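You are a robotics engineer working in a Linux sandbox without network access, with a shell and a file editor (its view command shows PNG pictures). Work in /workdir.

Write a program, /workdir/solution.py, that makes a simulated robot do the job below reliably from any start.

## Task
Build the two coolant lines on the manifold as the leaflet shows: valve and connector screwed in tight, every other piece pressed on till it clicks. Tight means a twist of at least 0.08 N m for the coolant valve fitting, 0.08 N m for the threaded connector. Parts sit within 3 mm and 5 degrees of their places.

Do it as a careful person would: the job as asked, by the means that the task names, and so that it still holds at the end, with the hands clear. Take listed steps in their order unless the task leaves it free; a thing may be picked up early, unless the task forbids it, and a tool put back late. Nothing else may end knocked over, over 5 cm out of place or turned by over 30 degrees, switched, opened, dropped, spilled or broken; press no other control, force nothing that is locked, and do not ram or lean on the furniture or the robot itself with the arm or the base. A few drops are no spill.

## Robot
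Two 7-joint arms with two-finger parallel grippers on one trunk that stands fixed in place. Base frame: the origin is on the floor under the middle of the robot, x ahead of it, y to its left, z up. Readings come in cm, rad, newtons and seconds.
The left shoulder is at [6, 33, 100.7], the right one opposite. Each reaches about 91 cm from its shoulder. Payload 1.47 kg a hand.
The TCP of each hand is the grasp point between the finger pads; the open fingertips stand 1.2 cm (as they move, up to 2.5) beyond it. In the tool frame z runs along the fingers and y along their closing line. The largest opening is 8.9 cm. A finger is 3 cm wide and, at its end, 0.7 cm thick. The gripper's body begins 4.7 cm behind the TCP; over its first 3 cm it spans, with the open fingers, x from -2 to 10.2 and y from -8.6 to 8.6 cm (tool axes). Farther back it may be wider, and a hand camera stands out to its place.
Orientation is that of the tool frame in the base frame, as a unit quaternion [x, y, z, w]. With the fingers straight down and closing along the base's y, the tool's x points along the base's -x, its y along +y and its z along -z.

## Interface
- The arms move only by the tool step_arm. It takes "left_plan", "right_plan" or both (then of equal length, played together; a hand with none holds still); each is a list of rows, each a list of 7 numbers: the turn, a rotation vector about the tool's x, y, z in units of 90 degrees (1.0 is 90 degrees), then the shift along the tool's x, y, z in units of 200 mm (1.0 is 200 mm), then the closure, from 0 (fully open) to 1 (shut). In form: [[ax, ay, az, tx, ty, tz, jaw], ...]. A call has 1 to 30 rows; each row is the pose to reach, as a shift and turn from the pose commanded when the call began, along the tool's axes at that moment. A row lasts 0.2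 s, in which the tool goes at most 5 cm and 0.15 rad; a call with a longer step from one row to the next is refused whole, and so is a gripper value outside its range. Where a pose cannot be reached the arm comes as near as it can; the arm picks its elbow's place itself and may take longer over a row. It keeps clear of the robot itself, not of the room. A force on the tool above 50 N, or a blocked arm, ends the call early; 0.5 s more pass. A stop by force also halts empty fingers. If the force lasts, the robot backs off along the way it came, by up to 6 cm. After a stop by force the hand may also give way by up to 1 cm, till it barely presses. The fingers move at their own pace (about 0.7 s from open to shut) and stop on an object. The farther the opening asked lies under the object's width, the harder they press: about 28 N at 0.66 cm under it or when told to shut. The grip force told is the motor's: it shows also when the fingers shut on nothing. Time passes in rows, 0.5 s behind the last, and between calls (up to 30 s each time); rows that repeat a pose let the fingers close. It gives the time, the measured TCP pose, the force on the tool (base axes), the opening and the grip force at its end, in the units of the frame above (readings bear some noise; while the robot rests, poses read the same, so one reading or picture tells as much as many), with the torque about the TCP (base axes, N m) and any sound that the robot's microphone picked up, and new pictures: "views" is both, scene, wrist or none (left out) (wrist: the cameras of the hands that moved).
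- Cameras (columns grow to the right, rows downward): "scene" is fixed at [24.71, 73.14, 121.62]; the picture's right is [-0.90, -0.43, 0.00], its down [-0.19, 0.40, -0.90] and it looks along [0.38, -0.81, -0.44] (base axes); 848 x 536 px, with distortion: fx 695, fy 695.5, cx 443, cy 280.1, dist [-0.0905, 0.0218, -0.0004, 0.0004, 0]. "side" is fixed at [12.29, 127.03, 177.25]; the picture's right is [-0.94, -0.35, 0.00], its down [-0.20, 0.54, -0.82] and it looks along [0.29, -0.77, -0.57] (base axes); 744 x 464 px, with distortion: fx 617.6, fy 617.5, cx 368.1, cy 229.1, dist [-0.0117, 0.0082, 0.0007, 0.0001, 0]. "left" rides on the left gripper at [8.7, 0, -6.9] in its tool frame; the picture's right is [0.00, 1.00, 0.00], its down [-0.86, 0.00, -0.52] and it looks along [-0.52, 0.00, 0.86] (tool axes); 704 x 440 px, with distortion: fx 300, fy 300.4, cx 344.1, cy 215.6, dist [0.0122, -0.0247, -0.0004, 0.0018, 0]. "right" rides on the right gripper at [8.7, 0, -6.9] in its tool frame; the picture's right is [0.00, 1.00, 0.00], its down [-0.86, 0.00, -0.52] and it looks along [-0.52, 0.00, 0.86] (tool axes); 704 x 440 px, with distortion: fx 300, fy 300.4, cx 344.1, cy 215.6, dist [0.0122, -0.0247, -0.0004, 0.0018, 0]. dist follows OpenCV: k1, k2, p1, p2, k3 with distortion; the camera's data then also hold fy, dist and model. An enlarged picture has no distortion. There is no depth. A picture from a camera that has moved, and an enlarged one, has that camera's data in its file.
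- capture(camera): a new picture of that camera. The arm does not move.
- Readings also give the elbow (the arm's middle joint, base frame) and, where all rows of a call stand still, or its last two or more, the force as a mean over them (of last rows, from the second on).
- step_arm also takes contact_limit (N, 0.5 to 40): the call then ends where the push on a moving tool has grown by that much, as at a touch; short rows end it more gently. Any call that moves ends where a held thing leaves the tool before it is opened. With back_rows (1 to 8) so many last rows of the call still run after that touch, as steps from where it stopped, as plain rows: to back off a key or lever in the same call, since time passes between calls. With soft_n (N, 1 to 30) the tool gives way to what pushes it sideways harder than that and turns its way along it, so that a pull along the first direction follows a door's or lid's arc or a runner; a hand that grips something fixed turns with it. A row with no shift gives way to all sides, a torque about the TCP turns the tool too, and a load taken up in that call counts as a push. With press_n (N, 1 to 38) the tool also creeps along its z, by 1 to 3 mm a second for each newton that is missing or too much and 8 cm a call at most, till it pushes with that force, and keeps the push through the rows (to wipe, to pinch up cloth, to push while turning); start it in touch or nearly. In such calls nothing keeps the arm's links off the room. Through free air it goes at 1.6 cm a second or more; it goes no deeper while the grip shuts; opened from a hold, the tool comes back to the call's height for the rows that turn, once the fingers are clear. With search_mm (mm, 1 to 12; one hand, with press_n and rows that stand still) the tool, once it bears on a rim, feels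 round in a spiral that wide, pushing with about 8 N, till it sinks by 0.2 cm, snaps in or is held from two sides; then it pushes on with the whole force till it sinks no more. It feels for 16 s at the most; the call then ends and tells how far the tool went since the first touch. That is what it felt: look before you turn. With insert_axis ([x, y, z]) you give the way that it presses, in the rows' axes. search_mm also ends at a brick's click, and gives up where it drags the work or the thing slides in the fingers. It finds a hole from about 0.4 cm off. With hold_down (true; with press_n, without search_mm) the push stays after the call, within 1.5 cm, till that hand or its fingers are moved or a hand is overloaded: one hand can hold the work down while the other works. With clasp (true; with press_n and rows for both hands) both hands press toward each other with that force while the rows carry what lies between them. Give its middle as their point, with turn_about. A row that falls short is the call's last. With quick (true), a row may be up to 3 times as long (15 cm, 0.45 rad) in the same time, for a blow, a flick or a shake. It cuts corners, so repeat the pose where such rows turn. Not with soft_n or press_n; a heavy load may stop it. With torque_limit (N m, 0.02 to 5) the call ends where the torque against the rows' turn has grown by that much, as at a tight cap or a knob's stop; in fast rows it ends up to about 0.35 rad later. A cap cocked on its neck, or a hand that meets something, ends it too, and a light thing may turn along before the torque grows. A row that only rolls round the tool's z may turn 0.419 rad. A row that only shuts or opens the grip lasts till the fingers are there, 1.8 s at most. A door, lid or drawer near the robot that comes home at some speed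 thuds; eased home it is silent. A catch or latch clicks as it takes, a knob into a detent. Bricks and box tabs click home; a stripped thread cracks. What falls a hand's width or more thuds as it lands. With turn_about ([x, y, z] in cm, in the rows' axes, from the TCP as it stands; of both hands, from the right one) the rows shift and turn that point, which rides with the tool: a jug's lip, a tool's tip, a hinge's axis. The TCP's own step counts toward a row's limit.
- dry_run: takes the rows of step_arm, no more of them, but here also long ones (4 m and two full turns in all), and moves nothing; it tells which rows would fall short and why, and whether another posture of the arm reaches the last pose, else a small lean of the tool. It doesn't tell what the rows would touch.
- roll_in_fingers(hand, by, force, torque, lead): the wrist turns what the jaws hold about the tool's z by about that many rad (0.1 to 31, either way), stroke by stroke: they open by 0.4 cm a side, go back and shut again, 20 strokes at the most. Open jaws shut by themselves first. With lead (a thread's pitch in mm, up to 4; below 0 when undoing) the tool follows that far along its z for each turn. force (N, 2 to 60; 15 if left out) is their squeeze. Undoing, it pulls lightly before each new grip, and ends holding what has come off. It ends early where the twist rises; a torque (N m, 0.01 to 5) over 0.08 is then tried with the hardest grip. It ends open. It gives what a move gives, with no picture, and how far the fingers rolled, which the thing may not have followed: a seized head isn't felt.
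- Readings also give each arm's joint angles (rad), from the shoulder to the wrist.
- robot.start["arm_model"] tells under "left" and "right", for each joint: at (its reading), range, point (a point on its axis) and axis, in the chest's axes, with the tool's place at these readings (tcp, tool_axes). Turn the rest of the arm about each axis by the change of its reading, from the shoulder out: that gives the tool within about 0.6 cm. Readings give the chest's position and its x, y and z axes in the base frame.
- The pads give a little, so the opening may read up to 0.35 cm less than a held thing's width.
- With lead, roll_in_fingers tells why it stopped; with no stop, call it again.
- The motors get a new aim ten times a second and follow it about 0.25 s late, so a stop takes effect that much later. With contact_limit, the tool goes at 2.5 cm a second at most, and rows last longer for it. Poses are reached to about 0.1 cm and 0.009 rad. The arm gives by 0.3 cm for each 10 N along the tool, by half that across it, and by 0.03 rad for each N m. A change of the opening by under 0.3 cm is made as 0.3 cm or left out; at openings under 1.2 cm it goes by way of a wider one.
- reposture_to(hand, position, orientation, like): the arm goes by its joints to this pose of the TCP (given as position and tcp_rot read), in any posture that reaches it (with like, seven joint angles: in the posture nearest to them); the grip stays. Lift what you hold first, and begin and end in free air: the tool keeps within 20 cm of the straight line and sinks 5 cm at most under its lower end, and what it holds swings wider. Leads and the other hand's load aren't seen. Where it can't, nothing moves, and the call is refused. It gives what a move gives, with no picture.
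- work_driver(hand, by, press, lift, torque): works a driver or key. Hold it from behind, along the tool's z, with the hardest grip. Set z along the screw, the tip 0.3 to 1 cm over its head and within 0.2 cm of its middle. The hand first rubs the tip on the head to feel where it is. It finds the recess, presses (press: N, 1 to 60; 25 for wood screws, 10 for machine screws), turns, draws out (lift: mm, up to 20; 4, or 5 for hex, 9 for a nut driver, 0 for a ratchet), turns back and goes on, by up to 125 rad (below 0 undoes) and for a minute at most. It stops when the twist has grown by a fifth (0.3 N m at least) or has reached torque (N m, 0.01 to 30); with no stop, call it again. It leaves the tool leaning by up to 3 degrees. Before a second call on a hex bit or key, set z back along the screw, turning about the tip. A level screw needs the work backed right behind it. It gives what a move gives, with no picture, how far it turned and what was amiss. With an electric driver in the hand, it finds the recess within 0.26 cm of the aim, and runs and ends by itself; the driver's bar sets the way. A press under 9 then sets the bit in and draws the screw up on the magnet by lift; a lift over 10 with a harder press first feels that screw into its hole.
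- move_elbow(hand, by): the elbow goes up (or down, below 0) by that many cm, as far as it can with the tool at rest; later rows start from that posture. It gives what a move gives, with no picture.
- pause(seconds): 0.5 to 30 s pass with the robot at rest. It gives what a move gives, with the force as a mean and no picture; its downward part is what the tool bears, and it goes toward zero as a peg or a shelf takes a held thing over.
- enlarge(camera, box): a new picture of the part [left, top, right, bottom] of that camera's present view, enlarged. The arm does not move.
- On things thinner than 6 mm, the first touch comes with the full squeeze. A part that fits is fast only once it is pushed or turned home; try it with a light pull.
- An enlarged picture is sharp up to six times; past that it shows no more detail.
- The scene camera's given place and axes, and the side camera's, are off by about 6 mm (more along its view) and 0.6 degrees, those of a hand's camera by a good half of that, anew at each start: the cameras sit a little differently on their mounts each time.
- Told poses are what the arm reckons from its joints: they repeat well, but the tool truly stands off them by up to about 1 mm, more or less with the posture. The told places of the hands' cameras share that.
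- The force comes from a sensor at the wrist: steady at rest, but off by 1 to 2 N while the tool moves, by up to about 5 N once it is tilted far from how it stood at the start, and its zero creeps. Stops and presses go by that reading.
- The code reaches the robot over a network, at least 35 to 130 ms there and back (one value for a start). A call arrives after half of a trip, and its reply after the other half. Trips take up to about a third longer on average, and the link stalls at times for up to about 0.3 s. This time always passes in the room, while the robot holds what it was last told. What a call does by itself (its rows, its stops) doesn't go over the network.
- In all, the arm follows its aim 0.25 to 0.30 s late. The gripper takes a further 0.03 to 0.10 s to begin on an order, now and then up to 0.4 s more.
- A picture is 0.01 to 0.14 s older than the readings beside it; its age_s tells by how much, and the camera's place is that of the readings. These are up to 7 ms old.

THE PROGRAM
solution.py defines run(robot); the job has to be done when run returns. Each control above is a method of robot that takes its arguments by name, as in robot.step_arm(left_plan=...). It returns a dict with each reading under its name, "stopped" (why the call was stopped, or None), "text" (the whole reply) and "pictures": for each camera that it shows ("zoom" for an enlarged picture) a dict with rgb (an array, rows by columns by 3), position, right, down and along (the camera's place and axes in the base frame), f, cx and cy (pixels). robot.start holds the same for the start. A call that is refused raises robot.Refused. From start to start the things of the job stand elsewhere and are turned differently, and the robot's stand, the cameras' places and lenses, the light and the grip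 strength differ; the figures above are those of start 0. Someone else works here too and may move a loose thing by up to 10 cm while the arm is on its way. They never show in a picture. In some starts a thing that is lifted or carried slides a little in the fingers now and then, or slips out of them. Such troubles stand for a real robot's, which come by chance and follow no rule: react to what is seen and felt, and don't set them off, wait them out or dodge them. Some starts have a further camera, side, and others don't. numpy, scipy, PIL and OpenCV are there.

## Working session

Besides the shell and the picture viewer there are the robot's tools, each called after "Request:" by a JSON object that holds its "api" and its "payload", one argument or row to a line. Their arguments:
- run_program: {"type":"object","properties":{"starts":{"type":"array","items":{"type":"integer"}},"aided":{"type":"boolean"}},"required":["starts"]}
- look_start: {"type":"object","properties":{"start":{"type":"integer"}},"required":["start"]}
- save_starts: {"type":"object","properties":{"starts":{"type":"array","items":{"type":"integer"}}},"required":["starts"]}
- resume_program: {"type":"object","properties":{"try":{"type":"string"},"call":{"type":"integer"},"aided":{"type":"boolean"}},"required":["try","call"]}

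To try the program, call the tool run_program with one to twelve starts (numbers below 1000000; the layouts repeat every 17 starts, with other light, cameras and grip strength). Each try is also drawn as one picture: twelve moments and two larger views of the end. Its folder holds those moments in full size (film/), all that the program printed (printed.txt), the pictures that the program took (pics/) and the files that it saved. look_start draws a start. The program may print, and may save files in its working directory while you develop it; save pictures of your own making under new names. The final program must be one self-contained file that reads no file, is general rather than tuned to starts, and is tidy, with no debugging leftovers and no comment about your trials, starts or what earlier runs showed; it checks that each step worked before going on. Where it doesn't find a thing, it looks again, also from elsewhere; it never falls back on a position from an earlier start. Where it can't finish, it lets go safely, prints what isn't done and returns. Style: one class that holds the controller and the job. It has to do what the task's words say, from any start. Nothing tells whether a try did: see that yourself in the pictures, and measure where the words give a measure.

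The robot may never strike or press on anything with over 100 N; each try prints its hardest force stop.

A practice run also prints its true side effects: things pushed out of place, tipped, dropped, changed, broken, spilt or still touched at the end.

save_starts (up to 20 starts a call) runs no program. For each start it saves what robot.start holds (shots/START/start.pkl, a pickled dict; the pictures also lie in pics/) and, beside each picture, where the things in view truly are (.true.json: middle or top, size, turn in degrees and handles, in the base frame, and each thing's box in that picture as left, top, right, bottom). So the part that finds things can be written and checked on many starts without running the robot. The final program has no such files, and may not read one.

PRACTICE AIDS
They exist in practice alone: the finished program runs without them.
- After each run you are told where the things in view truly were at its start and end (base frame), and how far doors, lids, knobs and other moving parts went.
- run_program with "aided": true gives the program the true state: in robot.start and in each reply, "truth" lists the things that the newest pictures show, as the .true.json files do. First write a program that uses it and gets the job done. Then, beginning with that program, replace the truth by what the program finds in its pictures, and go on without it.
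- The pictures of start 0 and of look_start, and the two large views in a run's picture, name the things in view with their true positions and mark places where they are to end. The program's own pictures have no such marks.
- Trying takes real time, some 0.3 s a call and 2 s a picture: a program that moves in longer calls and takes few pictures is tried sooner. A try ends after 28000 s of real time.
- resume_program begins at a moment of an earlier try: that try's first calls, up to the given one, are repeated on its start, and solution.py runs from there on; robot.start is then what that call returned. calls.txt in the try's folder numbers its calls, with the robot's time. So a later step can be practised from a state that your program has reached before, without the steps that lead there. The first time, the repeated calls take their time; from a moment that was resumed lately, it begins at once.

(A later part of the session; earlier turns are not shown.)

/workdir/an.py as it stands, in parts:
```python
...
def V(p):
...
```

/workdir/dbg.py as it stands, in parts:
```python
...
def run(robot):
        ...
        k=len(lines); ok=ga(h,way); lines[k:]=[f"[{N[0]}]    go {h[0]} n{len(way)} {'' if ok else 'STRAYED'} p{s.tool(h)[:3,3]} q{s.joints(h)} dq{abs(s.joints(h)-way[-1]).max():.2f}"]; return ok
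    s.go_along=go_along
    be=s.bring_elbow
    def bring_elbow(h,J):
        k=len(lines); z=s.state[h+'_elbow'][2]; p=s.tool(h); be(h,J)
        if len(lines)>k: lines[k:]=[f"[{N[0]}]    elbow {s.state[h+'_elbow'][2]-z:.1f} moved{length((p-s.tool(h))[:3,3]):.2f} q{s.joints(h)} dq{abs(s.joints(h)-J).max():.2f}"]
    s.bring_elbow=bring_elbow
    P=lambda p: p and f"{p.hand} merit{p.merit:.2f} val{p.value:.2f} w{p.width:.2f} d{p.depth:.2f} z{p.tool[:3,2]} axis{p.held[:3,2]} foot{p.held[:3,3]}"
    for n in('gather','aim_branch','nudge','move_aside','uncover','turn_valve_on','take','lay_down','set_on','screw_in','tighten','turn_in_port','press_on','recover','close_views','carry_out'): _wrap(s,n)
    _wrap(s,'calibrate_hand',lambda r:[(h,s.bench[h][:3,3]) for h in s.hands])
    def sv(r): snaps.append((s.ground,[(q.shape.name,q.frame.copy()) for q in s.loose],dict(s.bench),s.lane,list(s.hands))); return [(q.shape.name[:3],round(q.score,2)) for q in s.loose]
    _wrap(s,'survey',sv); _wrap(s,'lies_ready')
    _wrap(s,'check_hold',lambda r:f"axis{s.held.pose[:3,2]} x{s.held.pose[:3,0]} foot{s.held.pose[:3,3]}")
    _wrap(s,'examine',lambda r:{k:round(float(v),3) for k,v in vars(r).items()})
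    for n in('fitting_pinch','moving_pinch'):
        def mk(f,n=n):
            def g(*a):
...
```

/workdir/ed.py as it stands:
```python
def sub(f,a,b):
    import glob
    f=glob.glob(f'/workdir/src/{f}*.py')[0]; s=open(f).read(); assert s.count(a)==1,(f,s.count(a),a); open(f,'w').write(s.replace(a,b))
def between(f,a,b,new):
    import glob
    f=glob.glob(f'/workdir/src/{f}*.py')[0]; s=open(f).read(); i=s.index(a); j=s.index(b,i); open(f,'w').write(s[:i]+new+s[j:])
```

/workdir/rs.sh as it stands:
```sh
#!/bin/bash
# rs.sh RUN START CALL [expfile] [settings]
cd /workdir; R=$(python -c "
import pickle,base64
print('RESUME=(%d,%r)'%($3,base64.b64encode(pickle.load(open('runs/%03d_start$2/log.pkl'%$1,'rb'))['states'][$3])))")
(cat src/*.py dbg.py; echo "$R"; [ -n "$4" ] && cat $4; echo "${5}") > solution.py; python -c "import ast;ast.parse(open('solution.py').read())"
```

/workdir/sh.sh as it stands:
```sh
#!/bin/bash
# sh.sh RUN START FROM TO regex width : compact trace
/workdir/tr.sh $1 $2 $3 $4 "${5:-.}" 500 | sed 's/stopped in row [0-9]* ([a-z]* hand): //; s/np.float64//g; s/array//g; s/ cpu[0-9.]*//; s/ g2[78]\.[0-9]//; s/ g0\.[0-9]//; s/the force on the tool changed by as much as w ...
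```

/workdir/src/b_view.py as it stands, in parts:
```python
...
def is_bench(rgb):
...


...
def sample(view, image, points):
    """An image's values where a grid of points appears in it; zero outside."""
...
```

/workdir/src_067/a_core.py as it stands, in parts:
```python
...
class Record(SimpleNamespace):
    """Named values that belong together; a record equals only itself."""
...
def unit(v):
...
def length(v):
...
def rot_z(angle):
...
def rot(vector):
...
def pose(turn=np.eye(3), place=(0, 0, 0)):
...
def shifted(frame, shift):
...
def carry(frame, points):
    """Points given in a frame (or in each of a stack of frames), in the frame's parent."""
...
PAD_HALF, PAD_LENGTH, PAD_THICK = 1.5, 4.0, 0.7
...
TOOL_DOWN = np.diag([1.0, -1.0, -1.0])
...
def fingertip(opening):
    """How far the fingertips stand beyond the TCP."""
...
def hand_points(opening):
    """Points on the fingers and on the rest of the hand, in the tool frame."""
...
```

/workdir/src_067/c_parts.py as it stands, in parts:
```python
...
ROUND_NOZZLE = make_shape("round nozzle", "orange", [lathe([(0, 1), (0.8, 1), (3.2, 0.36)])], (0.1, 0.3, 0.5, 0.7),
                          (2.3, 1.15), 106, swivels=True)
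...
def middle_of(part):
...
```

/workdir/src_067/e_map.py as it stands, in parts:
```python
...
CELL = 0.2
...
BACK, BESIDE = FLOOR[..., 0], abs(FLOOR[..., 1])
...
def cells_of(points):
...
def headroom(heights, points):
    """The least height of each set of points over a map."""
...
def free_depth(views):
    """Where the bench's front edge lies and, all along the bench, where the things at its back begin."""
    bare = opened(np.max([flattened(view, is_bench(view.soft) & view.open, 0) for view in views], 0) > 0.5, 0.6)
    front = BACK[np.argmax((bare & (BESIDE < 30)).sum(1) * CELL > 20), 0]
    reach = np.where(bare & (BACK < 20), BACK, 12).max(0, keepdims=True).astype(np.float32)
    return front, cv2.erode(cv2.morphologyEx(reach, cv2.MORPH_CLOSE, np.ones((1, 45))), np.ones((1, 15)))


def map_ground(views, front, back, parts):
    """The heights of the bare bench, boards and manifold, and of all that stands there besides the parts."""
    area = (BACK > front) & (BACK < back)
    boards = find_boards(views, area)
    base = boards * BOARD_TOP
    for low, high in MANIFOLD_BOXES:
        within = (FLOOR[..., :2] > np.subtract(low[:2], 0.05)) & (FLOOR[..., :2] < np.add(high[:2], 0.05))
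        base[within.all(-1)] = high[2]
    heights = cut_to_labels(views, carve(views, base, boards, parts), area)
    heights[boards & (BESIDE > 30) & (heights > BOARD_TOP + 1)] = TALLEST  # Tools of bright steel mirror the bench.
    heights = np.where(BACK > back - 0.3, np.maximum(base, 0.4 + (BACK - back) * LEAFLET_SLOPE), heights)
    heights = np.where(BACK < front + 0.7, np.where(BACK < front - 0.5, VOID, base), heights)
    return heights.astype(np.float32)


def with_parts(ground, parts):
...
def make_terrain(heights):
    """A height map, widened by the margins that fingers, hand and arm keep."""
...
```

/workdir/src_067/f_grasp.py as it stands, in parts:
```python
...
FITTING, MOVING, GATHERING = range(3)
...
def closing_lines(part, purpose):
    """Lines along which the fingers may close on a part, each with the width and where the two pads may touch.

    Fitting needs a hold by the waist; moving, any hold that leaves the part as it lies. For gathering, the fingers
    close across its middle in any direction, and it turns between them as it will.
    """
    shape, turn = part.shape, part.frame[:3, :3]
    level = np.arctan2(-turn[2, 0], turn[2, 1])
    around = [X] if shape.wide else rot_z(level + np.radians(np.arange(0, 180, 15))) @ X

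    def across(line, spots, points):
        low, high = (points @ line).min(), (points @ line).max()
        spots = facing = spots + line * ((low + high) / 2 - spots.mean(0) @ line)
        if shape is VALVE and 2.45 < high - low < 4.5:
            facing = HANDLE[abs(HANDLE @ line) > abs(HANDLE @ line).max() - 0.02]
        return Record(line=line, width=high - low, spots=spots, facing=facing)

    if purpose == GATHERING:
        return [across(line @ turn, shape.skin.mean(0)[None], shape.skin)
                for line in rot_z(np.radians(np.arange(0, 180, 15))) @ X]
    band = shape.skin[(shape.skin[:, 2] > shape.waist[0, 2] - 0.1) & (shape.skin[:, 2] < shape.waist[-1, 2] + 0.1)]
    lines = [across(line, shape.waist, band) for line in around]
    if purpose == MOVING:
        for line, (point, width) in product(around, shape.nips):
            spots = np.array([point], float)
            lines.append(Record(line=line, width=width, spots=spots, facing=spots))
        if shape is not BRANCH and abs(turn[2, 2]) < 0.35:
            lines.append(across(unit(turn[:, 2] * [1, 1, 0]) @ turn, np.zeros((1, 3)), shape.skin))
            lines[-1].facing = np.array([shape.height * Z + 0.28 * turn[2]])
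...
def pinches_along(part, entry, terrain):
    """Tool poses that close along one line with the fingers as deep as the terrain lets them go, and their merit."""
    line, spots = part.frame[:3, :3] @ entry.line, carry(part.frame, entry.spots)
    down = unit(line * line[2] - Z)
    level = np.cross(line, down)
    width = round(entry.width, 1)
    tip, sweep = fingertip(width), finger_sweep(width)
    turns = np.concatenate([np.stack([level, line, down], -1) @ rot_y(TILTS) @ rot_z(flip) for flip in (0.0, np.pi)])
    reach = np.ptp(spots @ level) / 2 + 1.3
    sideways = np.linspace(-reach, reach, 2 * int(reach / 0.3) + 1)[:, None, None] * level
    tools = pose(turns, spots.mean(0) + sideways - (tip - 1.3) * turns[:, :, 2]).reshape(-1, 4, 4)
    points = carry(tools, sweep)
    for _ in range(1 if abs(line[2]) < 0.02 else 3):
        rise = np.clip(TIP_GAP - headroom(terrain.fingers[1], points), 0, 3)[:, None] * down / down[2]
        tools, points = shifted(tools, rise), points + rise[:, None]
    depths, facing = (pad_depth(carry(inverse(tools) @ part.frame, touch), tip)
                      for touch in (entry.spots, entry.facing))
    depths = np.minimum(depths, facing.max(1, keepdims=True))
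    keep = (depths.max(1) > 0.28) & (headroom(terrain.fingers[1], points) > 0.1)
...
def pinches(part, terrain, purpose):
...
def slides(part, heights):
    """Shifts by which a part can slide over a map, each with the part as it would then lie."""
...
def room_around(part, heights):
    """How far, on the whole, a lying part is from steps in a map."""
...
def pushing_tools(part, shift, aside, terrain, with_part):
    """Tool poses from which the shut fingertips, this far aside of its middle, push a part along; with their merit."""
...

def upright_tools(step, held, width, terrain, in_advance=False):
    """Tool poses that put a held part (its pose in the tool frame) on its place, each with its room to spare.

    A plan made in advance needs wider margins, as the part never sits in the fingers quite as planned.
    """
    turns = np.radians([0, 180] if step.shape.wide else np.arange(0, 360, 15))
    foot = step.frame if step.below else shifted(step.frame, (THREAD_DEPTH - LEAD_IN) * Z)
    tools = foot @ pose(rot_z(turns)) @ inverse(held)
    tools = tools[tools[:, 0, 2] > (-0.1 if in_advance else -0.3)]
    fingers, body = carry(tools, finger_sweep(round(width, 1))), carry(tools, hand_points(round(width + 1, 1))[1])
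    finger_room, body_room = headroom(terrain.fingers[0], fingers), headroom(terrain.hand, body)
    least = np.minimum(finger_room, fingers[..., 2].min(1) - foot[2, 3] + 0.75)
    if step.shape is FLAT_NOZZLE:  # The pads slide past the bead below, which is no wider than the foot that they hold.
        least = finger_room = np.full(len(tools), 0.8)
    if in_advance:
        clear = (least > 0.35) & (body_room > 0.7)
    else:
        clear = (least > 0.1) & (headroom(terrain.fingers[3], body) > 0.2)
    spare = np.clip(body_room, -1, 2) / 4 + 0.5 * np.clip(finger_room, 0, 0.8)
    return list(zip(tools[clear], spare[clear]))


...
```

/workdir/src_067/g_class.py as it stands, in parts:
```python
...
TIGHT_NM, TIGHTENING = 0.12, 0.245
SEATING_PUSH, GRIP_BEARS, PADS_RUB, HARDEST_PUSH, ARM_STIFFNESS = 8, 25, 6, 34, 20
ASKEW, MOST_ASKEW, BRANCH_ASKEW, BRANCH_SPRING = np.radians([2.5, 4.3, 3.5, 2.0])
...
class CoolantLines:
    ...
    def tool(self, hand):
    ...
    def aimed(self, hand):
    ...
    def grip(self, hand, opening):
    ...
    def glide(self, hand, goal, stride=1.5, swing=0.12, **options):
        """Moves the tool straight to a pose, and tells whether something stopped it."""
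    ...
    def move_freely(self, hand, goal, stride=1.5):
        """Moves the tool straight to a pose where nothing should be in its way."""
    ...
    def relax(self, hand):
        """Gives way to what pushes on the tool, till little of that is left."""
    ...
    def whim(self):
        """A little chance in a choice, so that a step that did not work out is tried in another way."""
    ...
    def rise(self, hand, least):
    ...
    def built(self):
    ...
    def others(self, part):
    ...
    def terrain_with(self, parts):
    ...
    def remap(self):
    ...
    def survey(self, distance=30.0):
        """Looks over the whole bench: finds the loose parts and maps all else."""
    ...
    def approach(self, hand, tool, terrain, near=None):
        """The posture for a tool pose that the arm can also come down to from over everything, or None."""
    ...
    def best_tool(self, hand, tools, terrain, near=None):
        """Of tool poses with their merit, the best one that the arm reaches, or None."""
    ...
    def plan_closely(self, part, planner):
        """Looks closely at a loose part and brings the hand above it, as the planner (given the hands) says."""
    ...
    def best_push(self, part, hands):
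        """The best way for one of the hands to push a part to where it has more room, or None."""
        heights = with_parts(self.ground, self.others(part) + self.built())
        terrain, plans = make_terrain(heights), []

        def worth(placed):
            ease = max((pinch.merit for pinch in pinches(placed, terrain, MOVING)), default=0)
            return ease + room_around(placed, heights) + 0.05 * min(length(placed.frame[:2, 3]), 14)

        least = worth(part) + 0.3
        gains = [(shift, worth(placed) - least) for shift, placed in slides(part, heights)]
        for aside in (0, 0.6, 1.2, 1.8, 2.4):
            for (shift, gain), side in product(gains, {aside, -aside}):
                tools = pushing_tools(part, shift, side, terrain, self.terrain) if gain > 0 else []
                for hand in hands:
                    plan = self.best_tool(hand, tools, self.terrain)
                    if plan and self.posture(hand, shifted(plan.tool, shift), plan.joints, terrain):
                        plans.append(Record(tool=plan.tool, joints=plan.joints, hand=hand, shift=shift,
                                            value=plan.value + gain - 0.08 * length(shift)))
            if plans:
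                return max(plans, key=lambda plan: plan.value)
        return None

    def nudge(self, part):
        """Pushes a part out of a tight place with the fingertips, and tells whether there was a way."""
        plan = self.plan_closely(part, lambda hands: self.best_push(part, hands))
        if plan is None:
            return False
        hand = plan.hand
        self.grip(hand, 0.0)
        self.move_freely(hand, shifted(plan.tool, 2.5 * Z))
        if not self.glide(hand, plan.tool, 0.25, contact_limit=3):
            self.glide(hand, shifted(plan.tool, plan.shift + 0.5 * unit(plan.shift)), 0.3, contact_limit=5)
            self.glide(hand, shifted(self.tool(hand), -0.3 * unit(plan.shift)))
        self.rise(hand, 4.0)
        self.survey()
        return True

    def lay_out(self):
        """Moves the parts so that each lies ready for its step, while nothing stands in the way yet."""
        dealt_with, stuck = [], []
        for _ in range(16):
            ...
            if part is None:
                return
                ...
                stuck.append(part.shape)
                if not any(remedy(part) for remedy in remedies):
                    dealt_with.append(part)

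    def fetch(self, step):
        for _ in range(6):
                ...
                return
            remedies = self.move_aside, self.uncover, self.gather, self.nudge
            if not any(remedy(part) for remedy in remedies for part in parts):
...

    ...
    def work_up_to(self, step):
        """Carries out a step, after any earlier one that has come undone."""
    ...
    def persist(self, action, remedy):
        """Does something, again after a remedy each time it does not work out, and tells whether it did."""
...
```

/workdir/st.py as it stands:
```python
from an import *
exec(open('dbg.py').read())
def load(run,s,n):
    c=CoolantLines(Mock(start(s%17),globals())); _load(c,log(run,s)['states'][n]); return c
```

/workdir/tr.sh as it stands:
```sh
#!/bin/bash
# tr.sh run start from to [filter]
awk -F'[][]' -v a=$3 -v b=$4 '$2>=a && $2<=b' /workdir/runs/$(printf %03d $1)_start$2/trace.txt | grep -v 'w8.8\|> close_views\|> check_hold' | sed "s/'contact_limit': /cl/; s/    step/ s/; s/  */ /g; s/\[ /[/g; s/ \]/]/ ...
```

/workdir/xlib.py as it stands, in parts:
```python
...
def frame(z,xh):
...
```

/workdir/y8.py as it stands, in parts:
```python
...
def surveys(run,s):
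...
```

View /workdir/v/a.png

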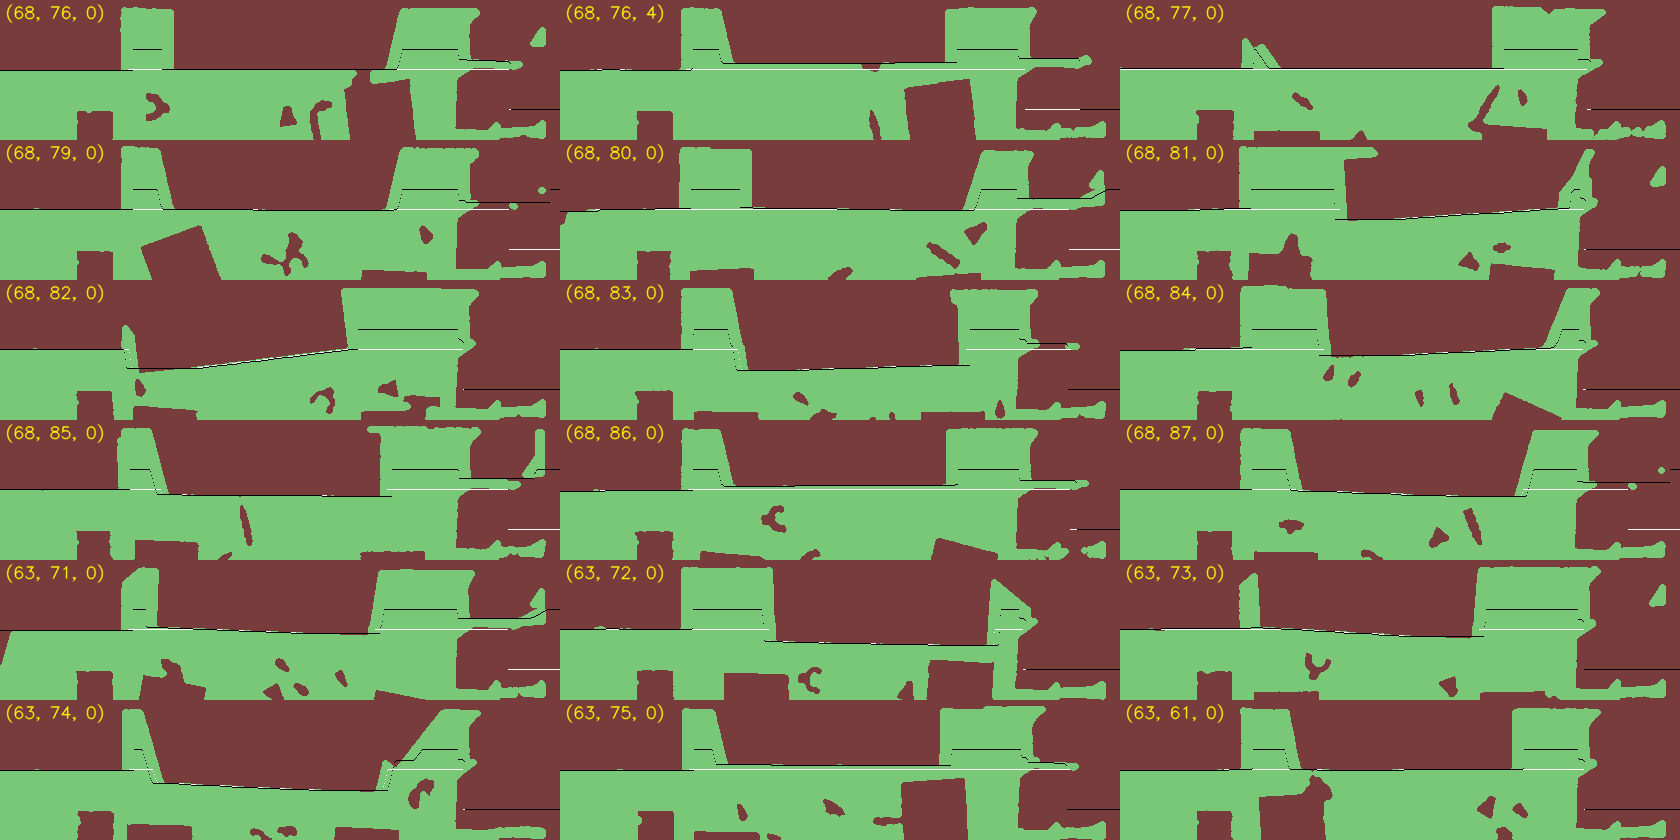

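```bash
cd /workdir && python - <<'EOF'
from ed import *
sub('e',"reach = np.where(bare & (BACK < 20), BACK, 12)","reach = np.where(bare & (BACK < 24), BACK, 12)")
sub('e',"np.ones((1, 45))), np.ones((1, 15)))","np.ones((1, 45))), np.ones((1, 25)))")
EOF
cat > y10.py <<'EOF'
from y8 import *
def remapped(run,s,call,k):
    c=load(run,s,call); views=[V(p) for p in surveys(run,s)[k][:18]]
    front,back=free_depth(views); c.ground=map_ground(views,front,back,c.loose+c.built()); c.remap(); return c
if __name__=='__main__':
    out={}
    for call,k in ((237,0),(319,1),(396,2),(975,4)):
        out[call]=remapped(68,76,call,k).ground
    pickle.dump(out,open('/tmp/g76.pkl','wb'))
EOF
python y10.py; cat > y11.py <<'EOF'
from st import *
G=pickle.load(open('/tmp/g76.pkl','rb'))
for call in (237,319,396,975):
    c=load(68,76,call); c.ground=G[call]; c.remap()
    part=max((q for q in c.loose if q.shape is ROUND_NOZZLE),key=lambda q:q.frame[0,3])
    heights = with_parts(c.ground, c.others(part) + c.built()); terrain=make_terrain(heights)
    def worth(placed):
        ease = max((pinch.merit for pinch in pinches(placed, terrain, MOVING)), default=0)
        return ease , room_around(placed, heights) + 0.05 * min(length(placed.frame[:2, 3]), 14)
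    print(call,middle_of(part),np.round(worth(part),2))
    for shift,placed in slides(part,heights):
        n=[len(pushing_tools(part,shift,a,terrain,c.terrain)) for a in (-2.4,-1.8,-1.2,-.6,0,.6,1.2,1.8,2.4)]
        if any(n): print('  ',shift[:2].round(1),np.round(worth(placed),2),n)
EOF
python y11.py
```

```text
237 [ 18.004 -16.124   0.906] [0.   1.78]
   [0.  2.5] [0.   1.78] [0, 0, 0, 1, 1, 0, 0, 0, 0]
319 [ 18.242 -11.499   0.823] [0.93 2.49]
   [1.  2.3] [0.   2.12] [0, 0, 0, 0, 0, 0, 1, 1, 0]
   [0.  2.5] [0.   2.95] [0, 0, 0, 0, 0, 1, 0, 1, 0]
   [0. 5.] [0.   2.89] [0, 0, 0, 0, 0, 1, 0, 1, 0]
   [0. 8.] [0.   2.86] [0, 1, 0, 0, 0, 1, 0, 0, 0]
   [-1.   2.3] [1.9  3.32] [0, 0, 0, 0, 0, 2, 2, 0, 0]
   [-1.9  4.6] [1.61 3.43] [0, 0, 0, 0, 0, 1, 0, 0, 0]
   [-3.1  7.4] [2.68 3.41] [0, 0, 0, 0, 0, 2, 0, 0, 0]
   [-1.8  1.8] [1.48 2.93] [0, 0, 0, 0, 0, 0, 1, 0, 0]
   [-3.5  3.5] [1.89 2.04] [0, 0, 0, 0, 0, 0, 1, 0, 0]
   [-1.  -2.3] [0.   1.57] [0, 0, 0, 0, 2, 0, 0, 0, 0]
   [-0.  -2.5] [0.   2.24] [0, 0, 0, 0, 0, 5, 5, 0, 0]
   [-0. -5.] [0.   2.07] [0, 0, 0, 0, 0, 1, 1, 0, 0]
396 [18.72  -7.146  0.816] [0.  2.5]
   [1.  2.3] [0.   1.55] [0, 0, 1, 1, 0, 0, 0, 0, 0]
   [0.  2.5] [0.  2.5] [0, 0, 0, 2, 0, 1, 1, 2, 0]
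   [0. 5.] [0.   2.46] [0, 0, 0, 2, 0, 1, 1, 2, 0]
   [0. 8.] [0.   2.15] [0, 0, 0, 2, 0, 1, 1, 2, 0]
   [-4.6 -1.9] [0.   1.49] [0, 0, 0, 1, 0, 0, 0, 0, 0]
975 [20.167 -6.126  0.843] [0.   1.85]
   [0.  2.5] [0.   1.72] [0, 0, 0, 0, 0, 0, 1, 1, 0]
   [0. 5.] [0.   1.48] [0, 0, 0, 0, 0, 0, 1, 1, 0]
   [0. 8.] [0.   1.47] [0, 0, 0, 0, 0, 0, 1, 1, 0]
```

```bash
cd /workdir && ./sh.sh 68 76 331 338 . 160; cat > y12.py <<'EOF'
from st import *
G=pickle.load(open('/tmp/g76.pkl','rb'))
for call in (237,319,396,975):
    c=load(68,76,call); c.ground=G[call]; c.remap()
    part=max((q for q in c.loose if q.shape is ROUND_NOZZLE),key=lambda q:q.frame[0,3])
    t=time.time(); p=c.best_push(part,c.hands)
    print(call,middle_of(part),p and (p.shift.round(1),p.tool[:3,3].round(1),p.tool[:3,2].round(2),p.tool[:3,0].round(2),round(p.value,2)),round(time.time()-t,1))
EOF
python y12.py; grep -h "> nudge" runs/06[38]_*/trace.txt | wc -l; grep -c "> nudge" runs/06[38]_*/trace.txt | grep -v ':0'; grep -c "> gather" runs/06[038]_*/trace.txt | grep -v ':0'
```

```text
[332] s r p[17.59 -14.65 9.09] F[0.3 0.4 -0.4] Tz-0.02 w0.0 g22.7 aim-p[0.04 0.06 0.05] n2 q[0.28 0.84 -0.16 1.57 -0.46 0.06 0.28]
[333] s r {cl8} p[17.64 -14.69 5.57] F[0.2 0.3 -0.3] Tz-0.01 w0.0 g23.1 aim-p[-0.01 0.1 0.08] n4 q[0.3 0.93 -0.2 1.54 -0.46 0. 0.31]
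[334] s r {cl8} p[17.66 -14.54 5.65] F[0.2 0.4 -0.2] Tz-0.02 w0.0 g22.9 aim-p[-0.03 -0.05 -0.] n2 q[0.3 0.93 -0.19 1.54 -0.46 -0.01 0.3]
[335] s r {cl3} p[17.63 -14.54 3.14] F[0.5 0.5 -0.4] Tz-0.03 w0.0 g22.9 aim-p[0. -0.05 0.01] n12 q[0.31 0.99 -0.21 1.51 -0.45 -0.04 0.32]
[336] s r {cl5} p[14.29 -6.75 3.14] F[0.2 -0. -0.4] Tz0.0 w0.0 g22.4 aim-p[0.09 0.02 0.01] n30 q[0.57 0.97 -0.36 1.58 -0.39 -0.03 0.46]
[337] s r p[14.35 -7.06 3.14] F[0.3 0.4 -0.5] Tz-0.03 w0.0 g22.8 aim-p[0.06 0.03 -0.] n2 q[0.56 0.97 -0.36 1.58 -0.39 -0.03 0.45]
[338] s r {cl8} p[14.28 -7.02 7.17] F[0.3 0.4 -0.3] Tz-0.04 w0.0 g22.8 aim-p[0.07 -0.04 -0.03] n4 q[0.55 0.87 -0.33 1.62 -0.4 0.02 0.41]
[338] > survey 
237 [ 18.004 -16.124   0.906] None 2.1
319 [ 18.242 -11.499   0.823] (array([-3.1,  7.4,  0. ]), array([ 16.9, -14.3,   3.7]), array([ 0.64,  0.  , -0.76]), array([0.71, 0.38, 0.6 ]), np.float64(0.44)) 3.8
396 [18.72  -7.146  0.816] None 16.4
975 [20.167 -6.126  0.843] None 26.7
21
runs/063_start61/trace.txt:3
runs/063_start63/trace.txt:1
runs/063_start69/trace.txt:1
runs/063_start71/trace.txt:1
runs/063_start73/trace.txt:1
runs/063_start74/trace.txt:3
runs/063_start75/trace.txt:1
runs/068_start76/trace.txt:9
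runs/068_start80/trace.txt:1
runs/060_start27/trace.txt:1
runs/060_start42/trace.txt:4
runs/063_start61/trace.txt:1
runs/063_start63/trace.txt:1
runs/063_start69/trace.txt:1
runs/063_start74/trace.txt:2
runs/068_start76/trace.txt:8
runs/068_start80/trace.txt:1
runs/068_start81/trace.txt:1
```

```bash
cd /workdir && cat > y13.py <<'EOF'
from y8 import *
G=pickle.load(open('/tmp/g76.pkl','rb'))
P=log(68,76)['pics']
for call,k,idx in ((237,0,(52,53,54)),(319,1,(73,74,75)),(396,2,(94,95,96))):
    views=[V(p) for p in surveys(68,76)[k][:18]]
    front,back=free_depth(views); cols=[int((y+56)/CELL) for y in (-20,-18,-16,-14,-12,-10,-8,-6)]
    old=load(68,76,call).ground
    print(call,back[0,cols], 'old',[round(float(BACK[np.argmax((old[:,c]>0.1)&(BACK[:,c]>19)),0]),1) for c in cols],'new',[round(float(BACK[np.argmax((G[call][:,c]>0.1)&(BACK[:,c]>19)),0]),1) for c in cols])
    for i in idx:
        v=V(P[i]); xs=np.arange(17,24,0.05); 
        g=np.stack(np.meshgrid(xs,[-18.,-16,-14,-12,-10,-8,-6],[0.0]),-1)[:,:,0]
        L=sample(v,v.soft.mean(-1)*v.open,g); gr=sample(v,is_bench(v.soft)&v.open,g)
        print('   ',[round(xs[np.flatnonzero(r>0.5).max()],2) if (r>0.5).any() else None for r in gr],[round(xs[np.argmax(r>140)],2) for r in L])
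EOF
python y13.py | sed 's/np.float64//g'
```

```text
237 [20. 20. 20. 20. 20. 20. 20. 20.] old [19.8, 19.8, 19.8, 19.8, 19.8, 19.8, 19.6, 19.6] new [20.0, 20.0, 20.0, 19.6, 19.6, 19.6, 19.6, 19.6]
    [(19.6), (19.55), (19.6), (19.6), (19.6), (19.6), (19.6)] [(19.8), (17.75), (19.7), (19.7), (19.7), (19.7), (19.7)]
    [(17.45), (19.65), (19.7), (19.7), (19.7), None, None] [(18.2), (17.75), (19.8), (19.8), (19.8), (17.0), (17.0)]
    [(17.4), (19.6), (19.65), (19.65), (19.65), None, None] [(18.15), (17.65), (19.75), (19.75), (19.75), (17.0), (17.0)]
319 [21.  21.  20.8 20.6 20.6 20.6 20.4 20.4] old [20.0, 20.0, 20.0, 20.0, 20.0, 20.0, 20.0, 20.0] new [20.6, 21.0, 20.8, 20.6, 20.6, 20.6, 20.4, 20.4]
    [(19.8), (20.55), (20.5), (20.4), (20.4), (20.35), (20.25)] [(17.0), (20.7), (20.75), (20.95), (20.55), (20.45), (20.4)]
    [(20.7), (20.65), (20.6), (20.55), (20.5), (20.45), (20.4)] [(20.8), (20.8), (17.0), (21.2), (20.75), (17.0), (17.0)]
    [(20.55), (20.45), (20.45), (20.4), (20.35), (20.3), (20.25)] [(20.65), (20.6), (20.8), (20.75), (20.45), (20.4), (20.3)]
396 [21.  20.8 20.8 20.8 20.6 20.4 20.4 20.4] old [20.0, 20.0, 20.0, 20.0, 20.0, 20.0, 20.0, 20.0] new [21.0, 20.8, 20.8, 20.4, 20.6, 20.4, 20.4, 20.4]
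    [None, (17.55), (19.95), (20.45), (20.4), (20.35), (20.3)] [(17.0), (17.0), (17.0), (20.6), (20.55), (20.85), (20.45)]
    [(20.65), (20.6), (20.55), (20.5), (20.45), (20.4), (20.35)] [(20.75), (20.7), (20.65), (20.6), (20.6), (20.75), (20.45)]
    [None, None, (20.55), (20.5), (20.45), (20.4), (20.35)] [(17.0), (17.0), (17.0), (17.0), (17.0), (17.0), (20.5)]
```

```bash
cd /workdir && python - <<'EOF'
from ed import *
sub('e',"heights = np.where(BACK > back - 0.3, np.maximum","heights = np.where(BACK > back - 0.9, np.maximum")
sub('f','''        return [across(line @ turn, shape.skin.mean(0)[None], shape.skin)
                for line in rot_z(np.radians(np.arange(0, 180, 15))) @ X]
''','''        return [across(line, shape.skin.mean(0)[None], shape.skin)
                for line in rot_z(np.radians(np.arange(0, 180, 15))) @ X @ turn
                if shape is not ROUND_NOZZLE or abs(line[2]) < 0.75]
''')
sub('f','''    close across its middle in any direction, and it turns between them as it will.
''','''    close across its middle in any direction, and it turns between them as it will; but they would miss a cone's tip.
''')
sub('f','''    sideways = np.linspace(-reach, reach, 2 * int(reach / 0.3) + 1)[:, None, None] * level
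''','''    step = 0.1 if abs(entry.line[2]) > 0.9 and part.shape is ROUND_NOZZLE else 0.3
    sideways = np.linspace(-reach, reach, 2 * int(reach / step) + 1)[:, None, None] * level
''')
sub('g',"least = worth(part) + 0.3\n","least = worth(part) + 0.3 - 0.4 * self.setbacks\n")
EOF
python y10.py; cat > y7.py <<'EOF'
from st import *
G=pickle.load(open('/tmp/g76.pkl','rb'))
for call in (237,319,396,975):
    c=load(68,76,call); c.ground=G[call]; c.remap()
    p=max((q for q in c.loose if q.shape is ROUND_NOZZLE),key=lambda q:q.frame[0,3])
    t=c.terrain_with(c.others(p)+c.built())
    print(call,middle_of(p),p.frame[:3,2])
    for pur in (MOVING,GATHERING):
        for e in closing_lines(p,pur):
            ps=pinches_along(p,e,t)
            if ps:
                ok=[q for q in ps if any(c.approach(h,q.tool,t) for h in ['right'])]
                print('  ',pur,(p.frame[:3,:3]@e.line).round(2),round(e.width,2),len(ps),round(max(q.merit for q in ps),2),len(ok),[(round(q.merit,2),round(q.depth,2),q.tool[:3,2].round(2)) for q in ok][:4])
    for c.setbacks in (0,2):
        q=c.best_push(p,c.hands); print('   push',q and (q.shift.round(1),q.tool[:3,3].round(1),q.tool[:3,2].round(2),q.tool[:3,0].round(2),round(q.value,2)))
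EOF
python y7.py | sed 's/np.float64//g;s/array//g'
```

```text
237 [ 18.004 -16.124   0.906] [-0.285  0.932 -0.223]
   push (([0., 8., 0.]), ([ 17.2, -18.8,   4. ]), ([ 0.39,  0.  , -0.92]), ([-0.92,  0.  , -0.39]), (-1.48))
   push (([0., 8., 0.]), ([ 17.2, -18.8,   4. ]), ([ 0.39,  0.  , -0.92]), ([-0.92,  0.  , -0.39]), (-0.68))
319 [ 18.242 -11.499   0.823] [ 0.107  0.96  -0.259]
   1 [ 0.11  0.99 -0.  ] 3.44 6 1.36 5 [((0.8), (0.34), ([ 0.5 , -0.06, -0.87])), ((0.68), (0.29), ([ 0.5 , -0.06, -0.87])), ((0.98), (0.32), ([ 0.67, -0.07, -0.74])), ((1.1), (0.37), ([ 0.67, -0.07, -0.74]))]
   push (([-3.1,  7.4,  0. ]), ([ 16.9, -14.3,   3.7]), ([ 0.64,  0.  , -0.76]), ([0.71, 0.38, 0.6 ]), (0.02))
   push (([-3.1,  7.4,  0. ]), ([ 16.9, -14.3,   3.7]), ([ 0.64,  0.  , -0.76]), ([0.71, 0.38, 0.6 ]), (0.82))
396 [18.72  -7.146  0.816] [ 0.245  0.932 -0.267]
   2 [-0.5   0.87  0.  ] 3.17 1 0.84 0 []
   push (([-2.3,  1. ,  0. ]), ([ 18.8, -10. ,   4. ]), ([ 0.39,  0.  , -0.92]), ([0.35, 0.92, 0.15]), (1.25))
   push (([0. , 2.5, 0. ]), ([ 18.2, -10.9,   2.7]), ([ 0.39,  0.  , -0.92]), ([0., 1., 0.]), (-0.14))
975 [20.167 -6.126  0.843] [ 0.241  0.928 -0.285]
   push None
   push (([0. , 2.5, 0. ]), ([19.1, -9.8,  2.7]), ([ 0.39,  0.  , -0.92]), ([0., 1., 0.]), (-0.16))
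```

```bash
cd /workdir && python - <<'EOF'
from ed import *
sub('f','''def upright_tools(''','''def dragging_tools(part, way, terrain):
    """Tool poses in which the ends of the shut fingers rest on a part, to roll or drag it; each with its merit.

    The farther the ends reach past the part, the longer it rolls under them.
    """
    fingers, body = hand_points(0.0)
    skin, found = carry(part.frame, part.shape.skin), []
    for spin, lean in product((0, np.pi), (0.2, 0.4, 0.55)):
        tilt = rot(lean * np.cross(Z, way))
        turn = tilt @ rot_z(np.arctan2(way[1], way[0]) + spin) @ TOOL_DOWN
        crest = skin[skin @ turn[:, 2] < (skin @ turn[:, 2]).min() + 0.25]
        touch = crest[length(crest - crest.mean(0)).argmin()]
        past = np.arange(2.5, 0.7, -0.2)
        tools = pose(turn, touch + (PAD_HALF - past[:, None]) * (tilt @ way) - fingertip(0) * turn[:, 2])
        path = np.linspace(0, 1, 5)[:, None, None, None] * (4 * way - 2 * lean * Z)
        clear = ((headroom(terrain.fingers[1], carry(tools, fingers) + path).min(0) > 0.1)
                 & (headroom(terrain.hand, carry(tools, body) + path).min(0) > 0.5))
        found += [(tool, reach - 2 * lean) for tool, reach in zip(tools[clear][:1], past[clear])]
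    return found


def upright_tools(''')
between('g','''        plan = self.plan_closely(part, lambda hands: self.best_push(part, hands))''','''    def lay_out(self):''','''        plan = self.bring_fingertips(part, self.best_push)
        if plan is None:
            return False
        hand = plan.hand
        if not self.glide(hand, plan.tool, 0.25, contact_limit=3):
            self.glide(hand, shifted(plan.tool, plan.shift + 0.5 * unit(plan.shift)), 0.3, contact_limit=5)
            self.glide(hand, shifted(self.tool(hand), -0.3 * unit(plan.shift)))
        self.rise(hand, 4.0)
        self.survey()
        return True

    def best_drag(self, part, hands):
        """The best way for one of the hands to drag a part forward from something tall behind it, or None."""
        heights = with_parts(self.ground, self.others(part) + self.built())
        if heights[cells_of(middle_of(part) + (part.shape.radius + 3.5) * X)] < 4:
            return None
        terrain, plans = make_terrain(heights), []
        ways = [unit(shift) for shift, _ in slides(part, heights) if length(shift) < 3 and shift[0] < -1.5]
        for way, hand in product(ways, hands):
            plan = self.best_tool(hand, dragging_tools(part, way, terrain), self.terrain)
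            if plan:
                plans.append(Record(tool=plan.tool, joints=plan.joints, hand=hand, way=way,
                                    value=plan.value - 3 * way[0] + self.whim()))
        return max(plans, key=lambda plan: plan.value, default=None)

    def drag(self, part):
        """Draws a part forward under a light push of the fingertips, and tells whether there was a way."""
        plan = self.bring_fingertips(part, self.best_drag)
        if plan is None:
            return False
        hand = plan.hand
        self.glide(hand, shifted(plan.tool, -0.6 * Z), 0.12, contact_limit=2)
        for _ in range(20):
            borne = self.borne(hand)[:3]
            sink = np.clip((DRAGGING_PUSH - borne[2]) / ARM_STIFFNESS, -0.15, 0.07)
            if length(borne) > 4 * DRAGGING_PUSH or self.glide(hand, shifted(self.aimed(hand), plan.way / 4 - sink * Z)):
                break
        self.relax(hand)
        self.rise(hand, 4.0)
        self.survey()
        return True

''')
sub('g','''    def nudge(self, part):''','''    def bring_fingertips(self, part, planner):
        """Brings the shut fingertips just over the place from which the planner would shift a part; gives the plan."""
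        plan = self.plan_closely(part, lambda hands: planner(part, hands))
        if plan:
            self.grip(plan.hand, 0.0)
            self.move_freely(plan.hand, shifted(plan.tool, 2.5 * Z))
        return plan

    def nudge(self, part):''')
sub('g','''if not any(remedy(part) for remedy in remedies):
                    dealt_with''','''if not any(remedy(part) for remedy in (self.drag, *remedies)):
                    dealt_with''')
sub('g',"remedies = self.move_aside, self.uncover, self.gather, self.nudge","remedies = self.move_aside, self.uncover, self.drag, self.gather, self.nudge")
sub('g',"SEATING_PUSH, GRIP_BEARS, PADS_RUB, HARDEST_PUSH, ARM_STIFFNESS = 8, 25, 6, 34, 20","DRAGGING_PUSH, SEATING_PUSH, GRIP_BEARS, PADS_RUB, HARDEST_PUSH, ARM_STIFFNESS = 3, 8, 25, 6, 34, 20")
EOF
sed -i "s/for n in('gather',/for n in('drag','gather',/" dbg.py
cat > y7.py <<'EOF'
from st import *
G=pickle.load(open('/tmp/g76.pkl','rb'))
for call in (237,319,396,975):
    c=load(68,76,call); c.ground=G[call]; c.remap()
    p=max((q for q in c.loose if q.shape is ROUND_NOZZLE),key=lambda q:q.frame[0,3])
    t=c.terrain_with(c.others(p)+c.built())
    print(call,middle_of(p),p.frame[:3,2],[(round(m,2),T[:3,2].round(2),T[:3,0].round(2)) for T,m in dragging_tools(p,-X,t)])
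    q=c.best_drag(p,c.hands); print('   drag',q and (q.way.round(1),q.tool[:3,3].round(1),q.tool[:3,2].round(2),q.tool[:3,0].round(2),round(q.value,2)))
EOF
python y7.py | sed 's/np.float64//g;s/array//g'
```

```text
237 [ 18.004 -16.124   0.906] [-0.285  0.932 -0.223] []
   drag None
319 [ 18.242 -11.499   0.823] [ 0.107  0.96  -0.259] [((2.1), ([ 0.2 ,  0.  , -0.98]), ([-0.98, -0.  , -0.2 ]))]
   drag (([-0.9,  0.4,  0. ]), ([ 17.8, -12.4,   4.7]), ([ 0.36, -0.15, -0.92]), ([-0.85,  0.35, -0.39]), (4.37))
396 [18.72  -7.146  0.816] [ 0.245  0.932 -0.267] [((2.1), ([ 0.2 ,  0.  , -0.98]), ([-0.98, -0.  , -0.2 ]))]
   drag (([-0.9,  0.4,  0. ]), ([18. , -8. ,  4.7]), ([ 0.36, -0.15, -0.92]), ([-0.85,  0.35, -0.39]), (4.27))
975 [20.167 -6.126  0.843] [ 0.241  0.928 -0.285] [((1.5), ([ 0.2 ,  0.  , -0.98]), ([-0.98, -0.  , -0.2 ])), ((1.4), ([ 0.52,  0.  , -0.85]), ([0.85, 0.  , 0.52]))]
   drag (([-0.9, -0.4,  0. ]), ([19. , -7.3,  4.7]), ([ 0.48,  0.2 , -0.85]), ([0.79, 0.33, 0.52]), (4.16))
```

```bash
cd /workdir && python - <<'EOF'
from ed import *
sub('f',"(4 * way - 2 * lean * Z)","(4.5 * way - 2 * lean * Z)")
sub('g','''        for _ in range(20):
            borne = self.borne(hand)[:3]
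            sink = np.clip((DRAGGING_PUSH - borne[2]) / ARM_STIFFNESS, -0.15, 0.07)
            if length(borne) > 4 * DRAGGING_PUSH or self.glide(hand, shifted(self.aimed(hand), plan.way / 4 - sink * Z)):
                break
''','''        for _ in range(18):
            borne = self.borne(hand)[:3]
            step = 0.25 * plan.way - np.clip((DRAGGING_PUSH - borne[2]) / ARM_STIFFNESS, -0.15, 0.07) * Z
            if length(borne) > 4 * DRAGGING_PUSH or self.glide(hand, shifted(self.aimed(hand), step)):
                break
''')
EOF
cat > x7.py <<'EOF'
def EXP(s, robot):
    s.survey()
    st = next(st for st in s.steps if not st.done)
    def where():
        print([(q.shape.name[:3], middle_of(q).round(1).tolist(), q.frame[:3,2].round(2).tolist()) for q in s.loose if q.shape is ROUND_NOZZLE])
    sv = s.survey
    def survey(*a):
        sv(*a); where()
    s.survey = survey
    where()
    s.persist(lambda: s.work_up_to(st), s.recover)
    print("done", st.done)
EOF
./rs.sh 68 76 975 x7.py 'TRIES=3'
```

```text
(no output)
```

Request:
{"api": "resume_program", "payload": {
  "try": "068_start76",
  "call": 975,
  "aided": true
}}

```text
start 76: the program ran to its end; ended at 4652 s after 1843 calls; force stops 0; side effects: none; picture: runs/070_start76/film.png
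truly, at the start (base frame, cm): coolant valve fitting middle [64.3, 4.4, 72.9], turned 70.0 degrees; threaded connector middle [74.4, -13.5, 73.0], turned 2.0 degrees; short hose piece middle [53.1, 18.1, 74.0], turned -60.0 degrees; two-way branch middle [74.0, 19.4, 72.9], turned 176.0 degrees; round nozzle middle [60.4, 21.6, 73.8], turned -81.0 degrees; round nozzle middle [80.1, -20.9, 72.8], turned -29.0 degrees; long hose piece middle [70.0, -11.9, 73.0], turned 13.0 degrees; flat nozzle middle [72.5, -6.4, 72.8], turned -81.0 degrees; hose board middle [60.1, 19.1, 73.0], turned -91.0 degrees; knurled chuck nut middle [58.2, 31.7, 74.3], turned -90.0 degrees; depth stop middle [64.8, 31.7, 74.5], turned -90.0 degrees; chuck parts board middle [64.0, 31.7, 73.2], turned -90.0 degrees; long steel blank middle [70.6, 31.7, 77.2], turned -90.0 degrees; hose board middle [71.5, -25.0, 73.0], turned -83.0 degrees
truly, at the end (base frame, cm): coolant valve fitting middle [61.5, -1.2, 77.4], turned -90.0 degrees; threaded connector middle [62.0, -8.4, 76.5], turned 73.0 degrees; short hose piece middle [62.0, -8.4, 79.6], turned 173.0 degrees; two-way branch middle [62.0, -8.4, 83.1], turned 90.0 degrees; round nozzle middle [62.0, -10.4, 85.9], turned 164.0 degrees; round nozzle middle [82.2, -10.8, 72.8], turned -148.0 degrees; long hose piece middle [70.0, -11.9, 73.0], turned 13.0 degrees; flat nozzle middle [58.1, -24.8, 72.8], turned 90.0 degrees; hose board middle [60.1, 19.1, 73.0], turned -91.0 degrees; knurled chuck nut middle [58.2, 31.7, 74.3], turned -90.0 degrees; depth stop middle [64.8, 31.7, 74.5], turned -90.0 degrees; chuck parts board middle [64.0, 31.7, 73.2], turned -90.0 degrees; long steel blank middle [70.6, 31.7, 77.2], turned -90.0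 degrees; spares box middle [62.0, -42.8, 74.2], turned 4.0 degrees; spares box middle [63.0, -51.8, 74.2], turned -3.0 degrees; coolant line leaflet middle [89.0, -4.8, 86.7], turned -90.0 degrees
[1035] [('rou', [20.2, -6.1, 0.8], [0.23, 0.93, -0.29])]
[1126] [('rou', [20.2, -6.1, 0.8], [0.22, 0.93, -0.28])]
[1218] [('rou', [20.2, -6.1, 0.8], [0.22, 0.93, -0.29])]
[1316] [('rou', [20.2, -6.1, 0.7], [0.21, 0.94, -0.28])]
[1409] [('rou', [20.2, -6.1, 0.8], [0.23, 0.93, -0.29])]
[1502] [('rou', [20.2, -6.1, 0.8], [0.23, 0.93, -0.28])]
[1603] [('rou', [20.2, -5.9, 0.8], [0.24, 0.93, -0.27])]
[1603] Setback: the fingers cannot get at the round nozzle.
[1652] [('rou', [20.2, -5.9, 0.8], [0.3, 0.91, -0.29])]
[1745] [('rou', [20.2, -5.9, 0.8], [0.23, 0.93, -0.29])]
[1848] [('rou', [20.2, -5.9, 0.8], [0.22, 0.94, -0.28])]
[1939] [('rou', [20.2, -5.9, 0.8], [0.23, 0.92, -0.31])]
[2036] [('rou', [20.2, -5.9, 0.8], [0.22, 0.93, -0.29])]
[2137] [('rou', [20.2, -6.0, 0.8], [0.22, 0.93, -0.28])]
[2225] [('rou', [20.1, -6.0, 0.8], [0.22, 0.93, -0.29])]
[2225] Setback: the fingers cannot get at the round nozzle.
[2276] [('rou', [20.3, -6.0, 0.8], [0.18, 0.95, -0.27])]
[2372] [('rou', [20.2, -6.0, 0.8], [0.22, 0.93, -0.3])]
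[2464] [('rou', [20.0, -6.0, 0.9], [0.23, 0.92, -0.31])]
[2562] [('rou', [20.1, -6.0, 0.8], [0.2, 0.94, -0.27])]
[2646] [('rou', [20.2, -6.0, 0.7], [0.21, 0.94, -0.28])]
[2730] [('rou', [20.1, -6.0, 0.8], [0.2, 0.94, -0.27])]
[2818] [('rou', [20.1, -6.0, 0.8], [0.2, 0.94, -0.28])]
[2818] Setback: the fingers cannot get at the round nozzle.
[2818] done False
calls 2818 clock 4651 cpu 397
```

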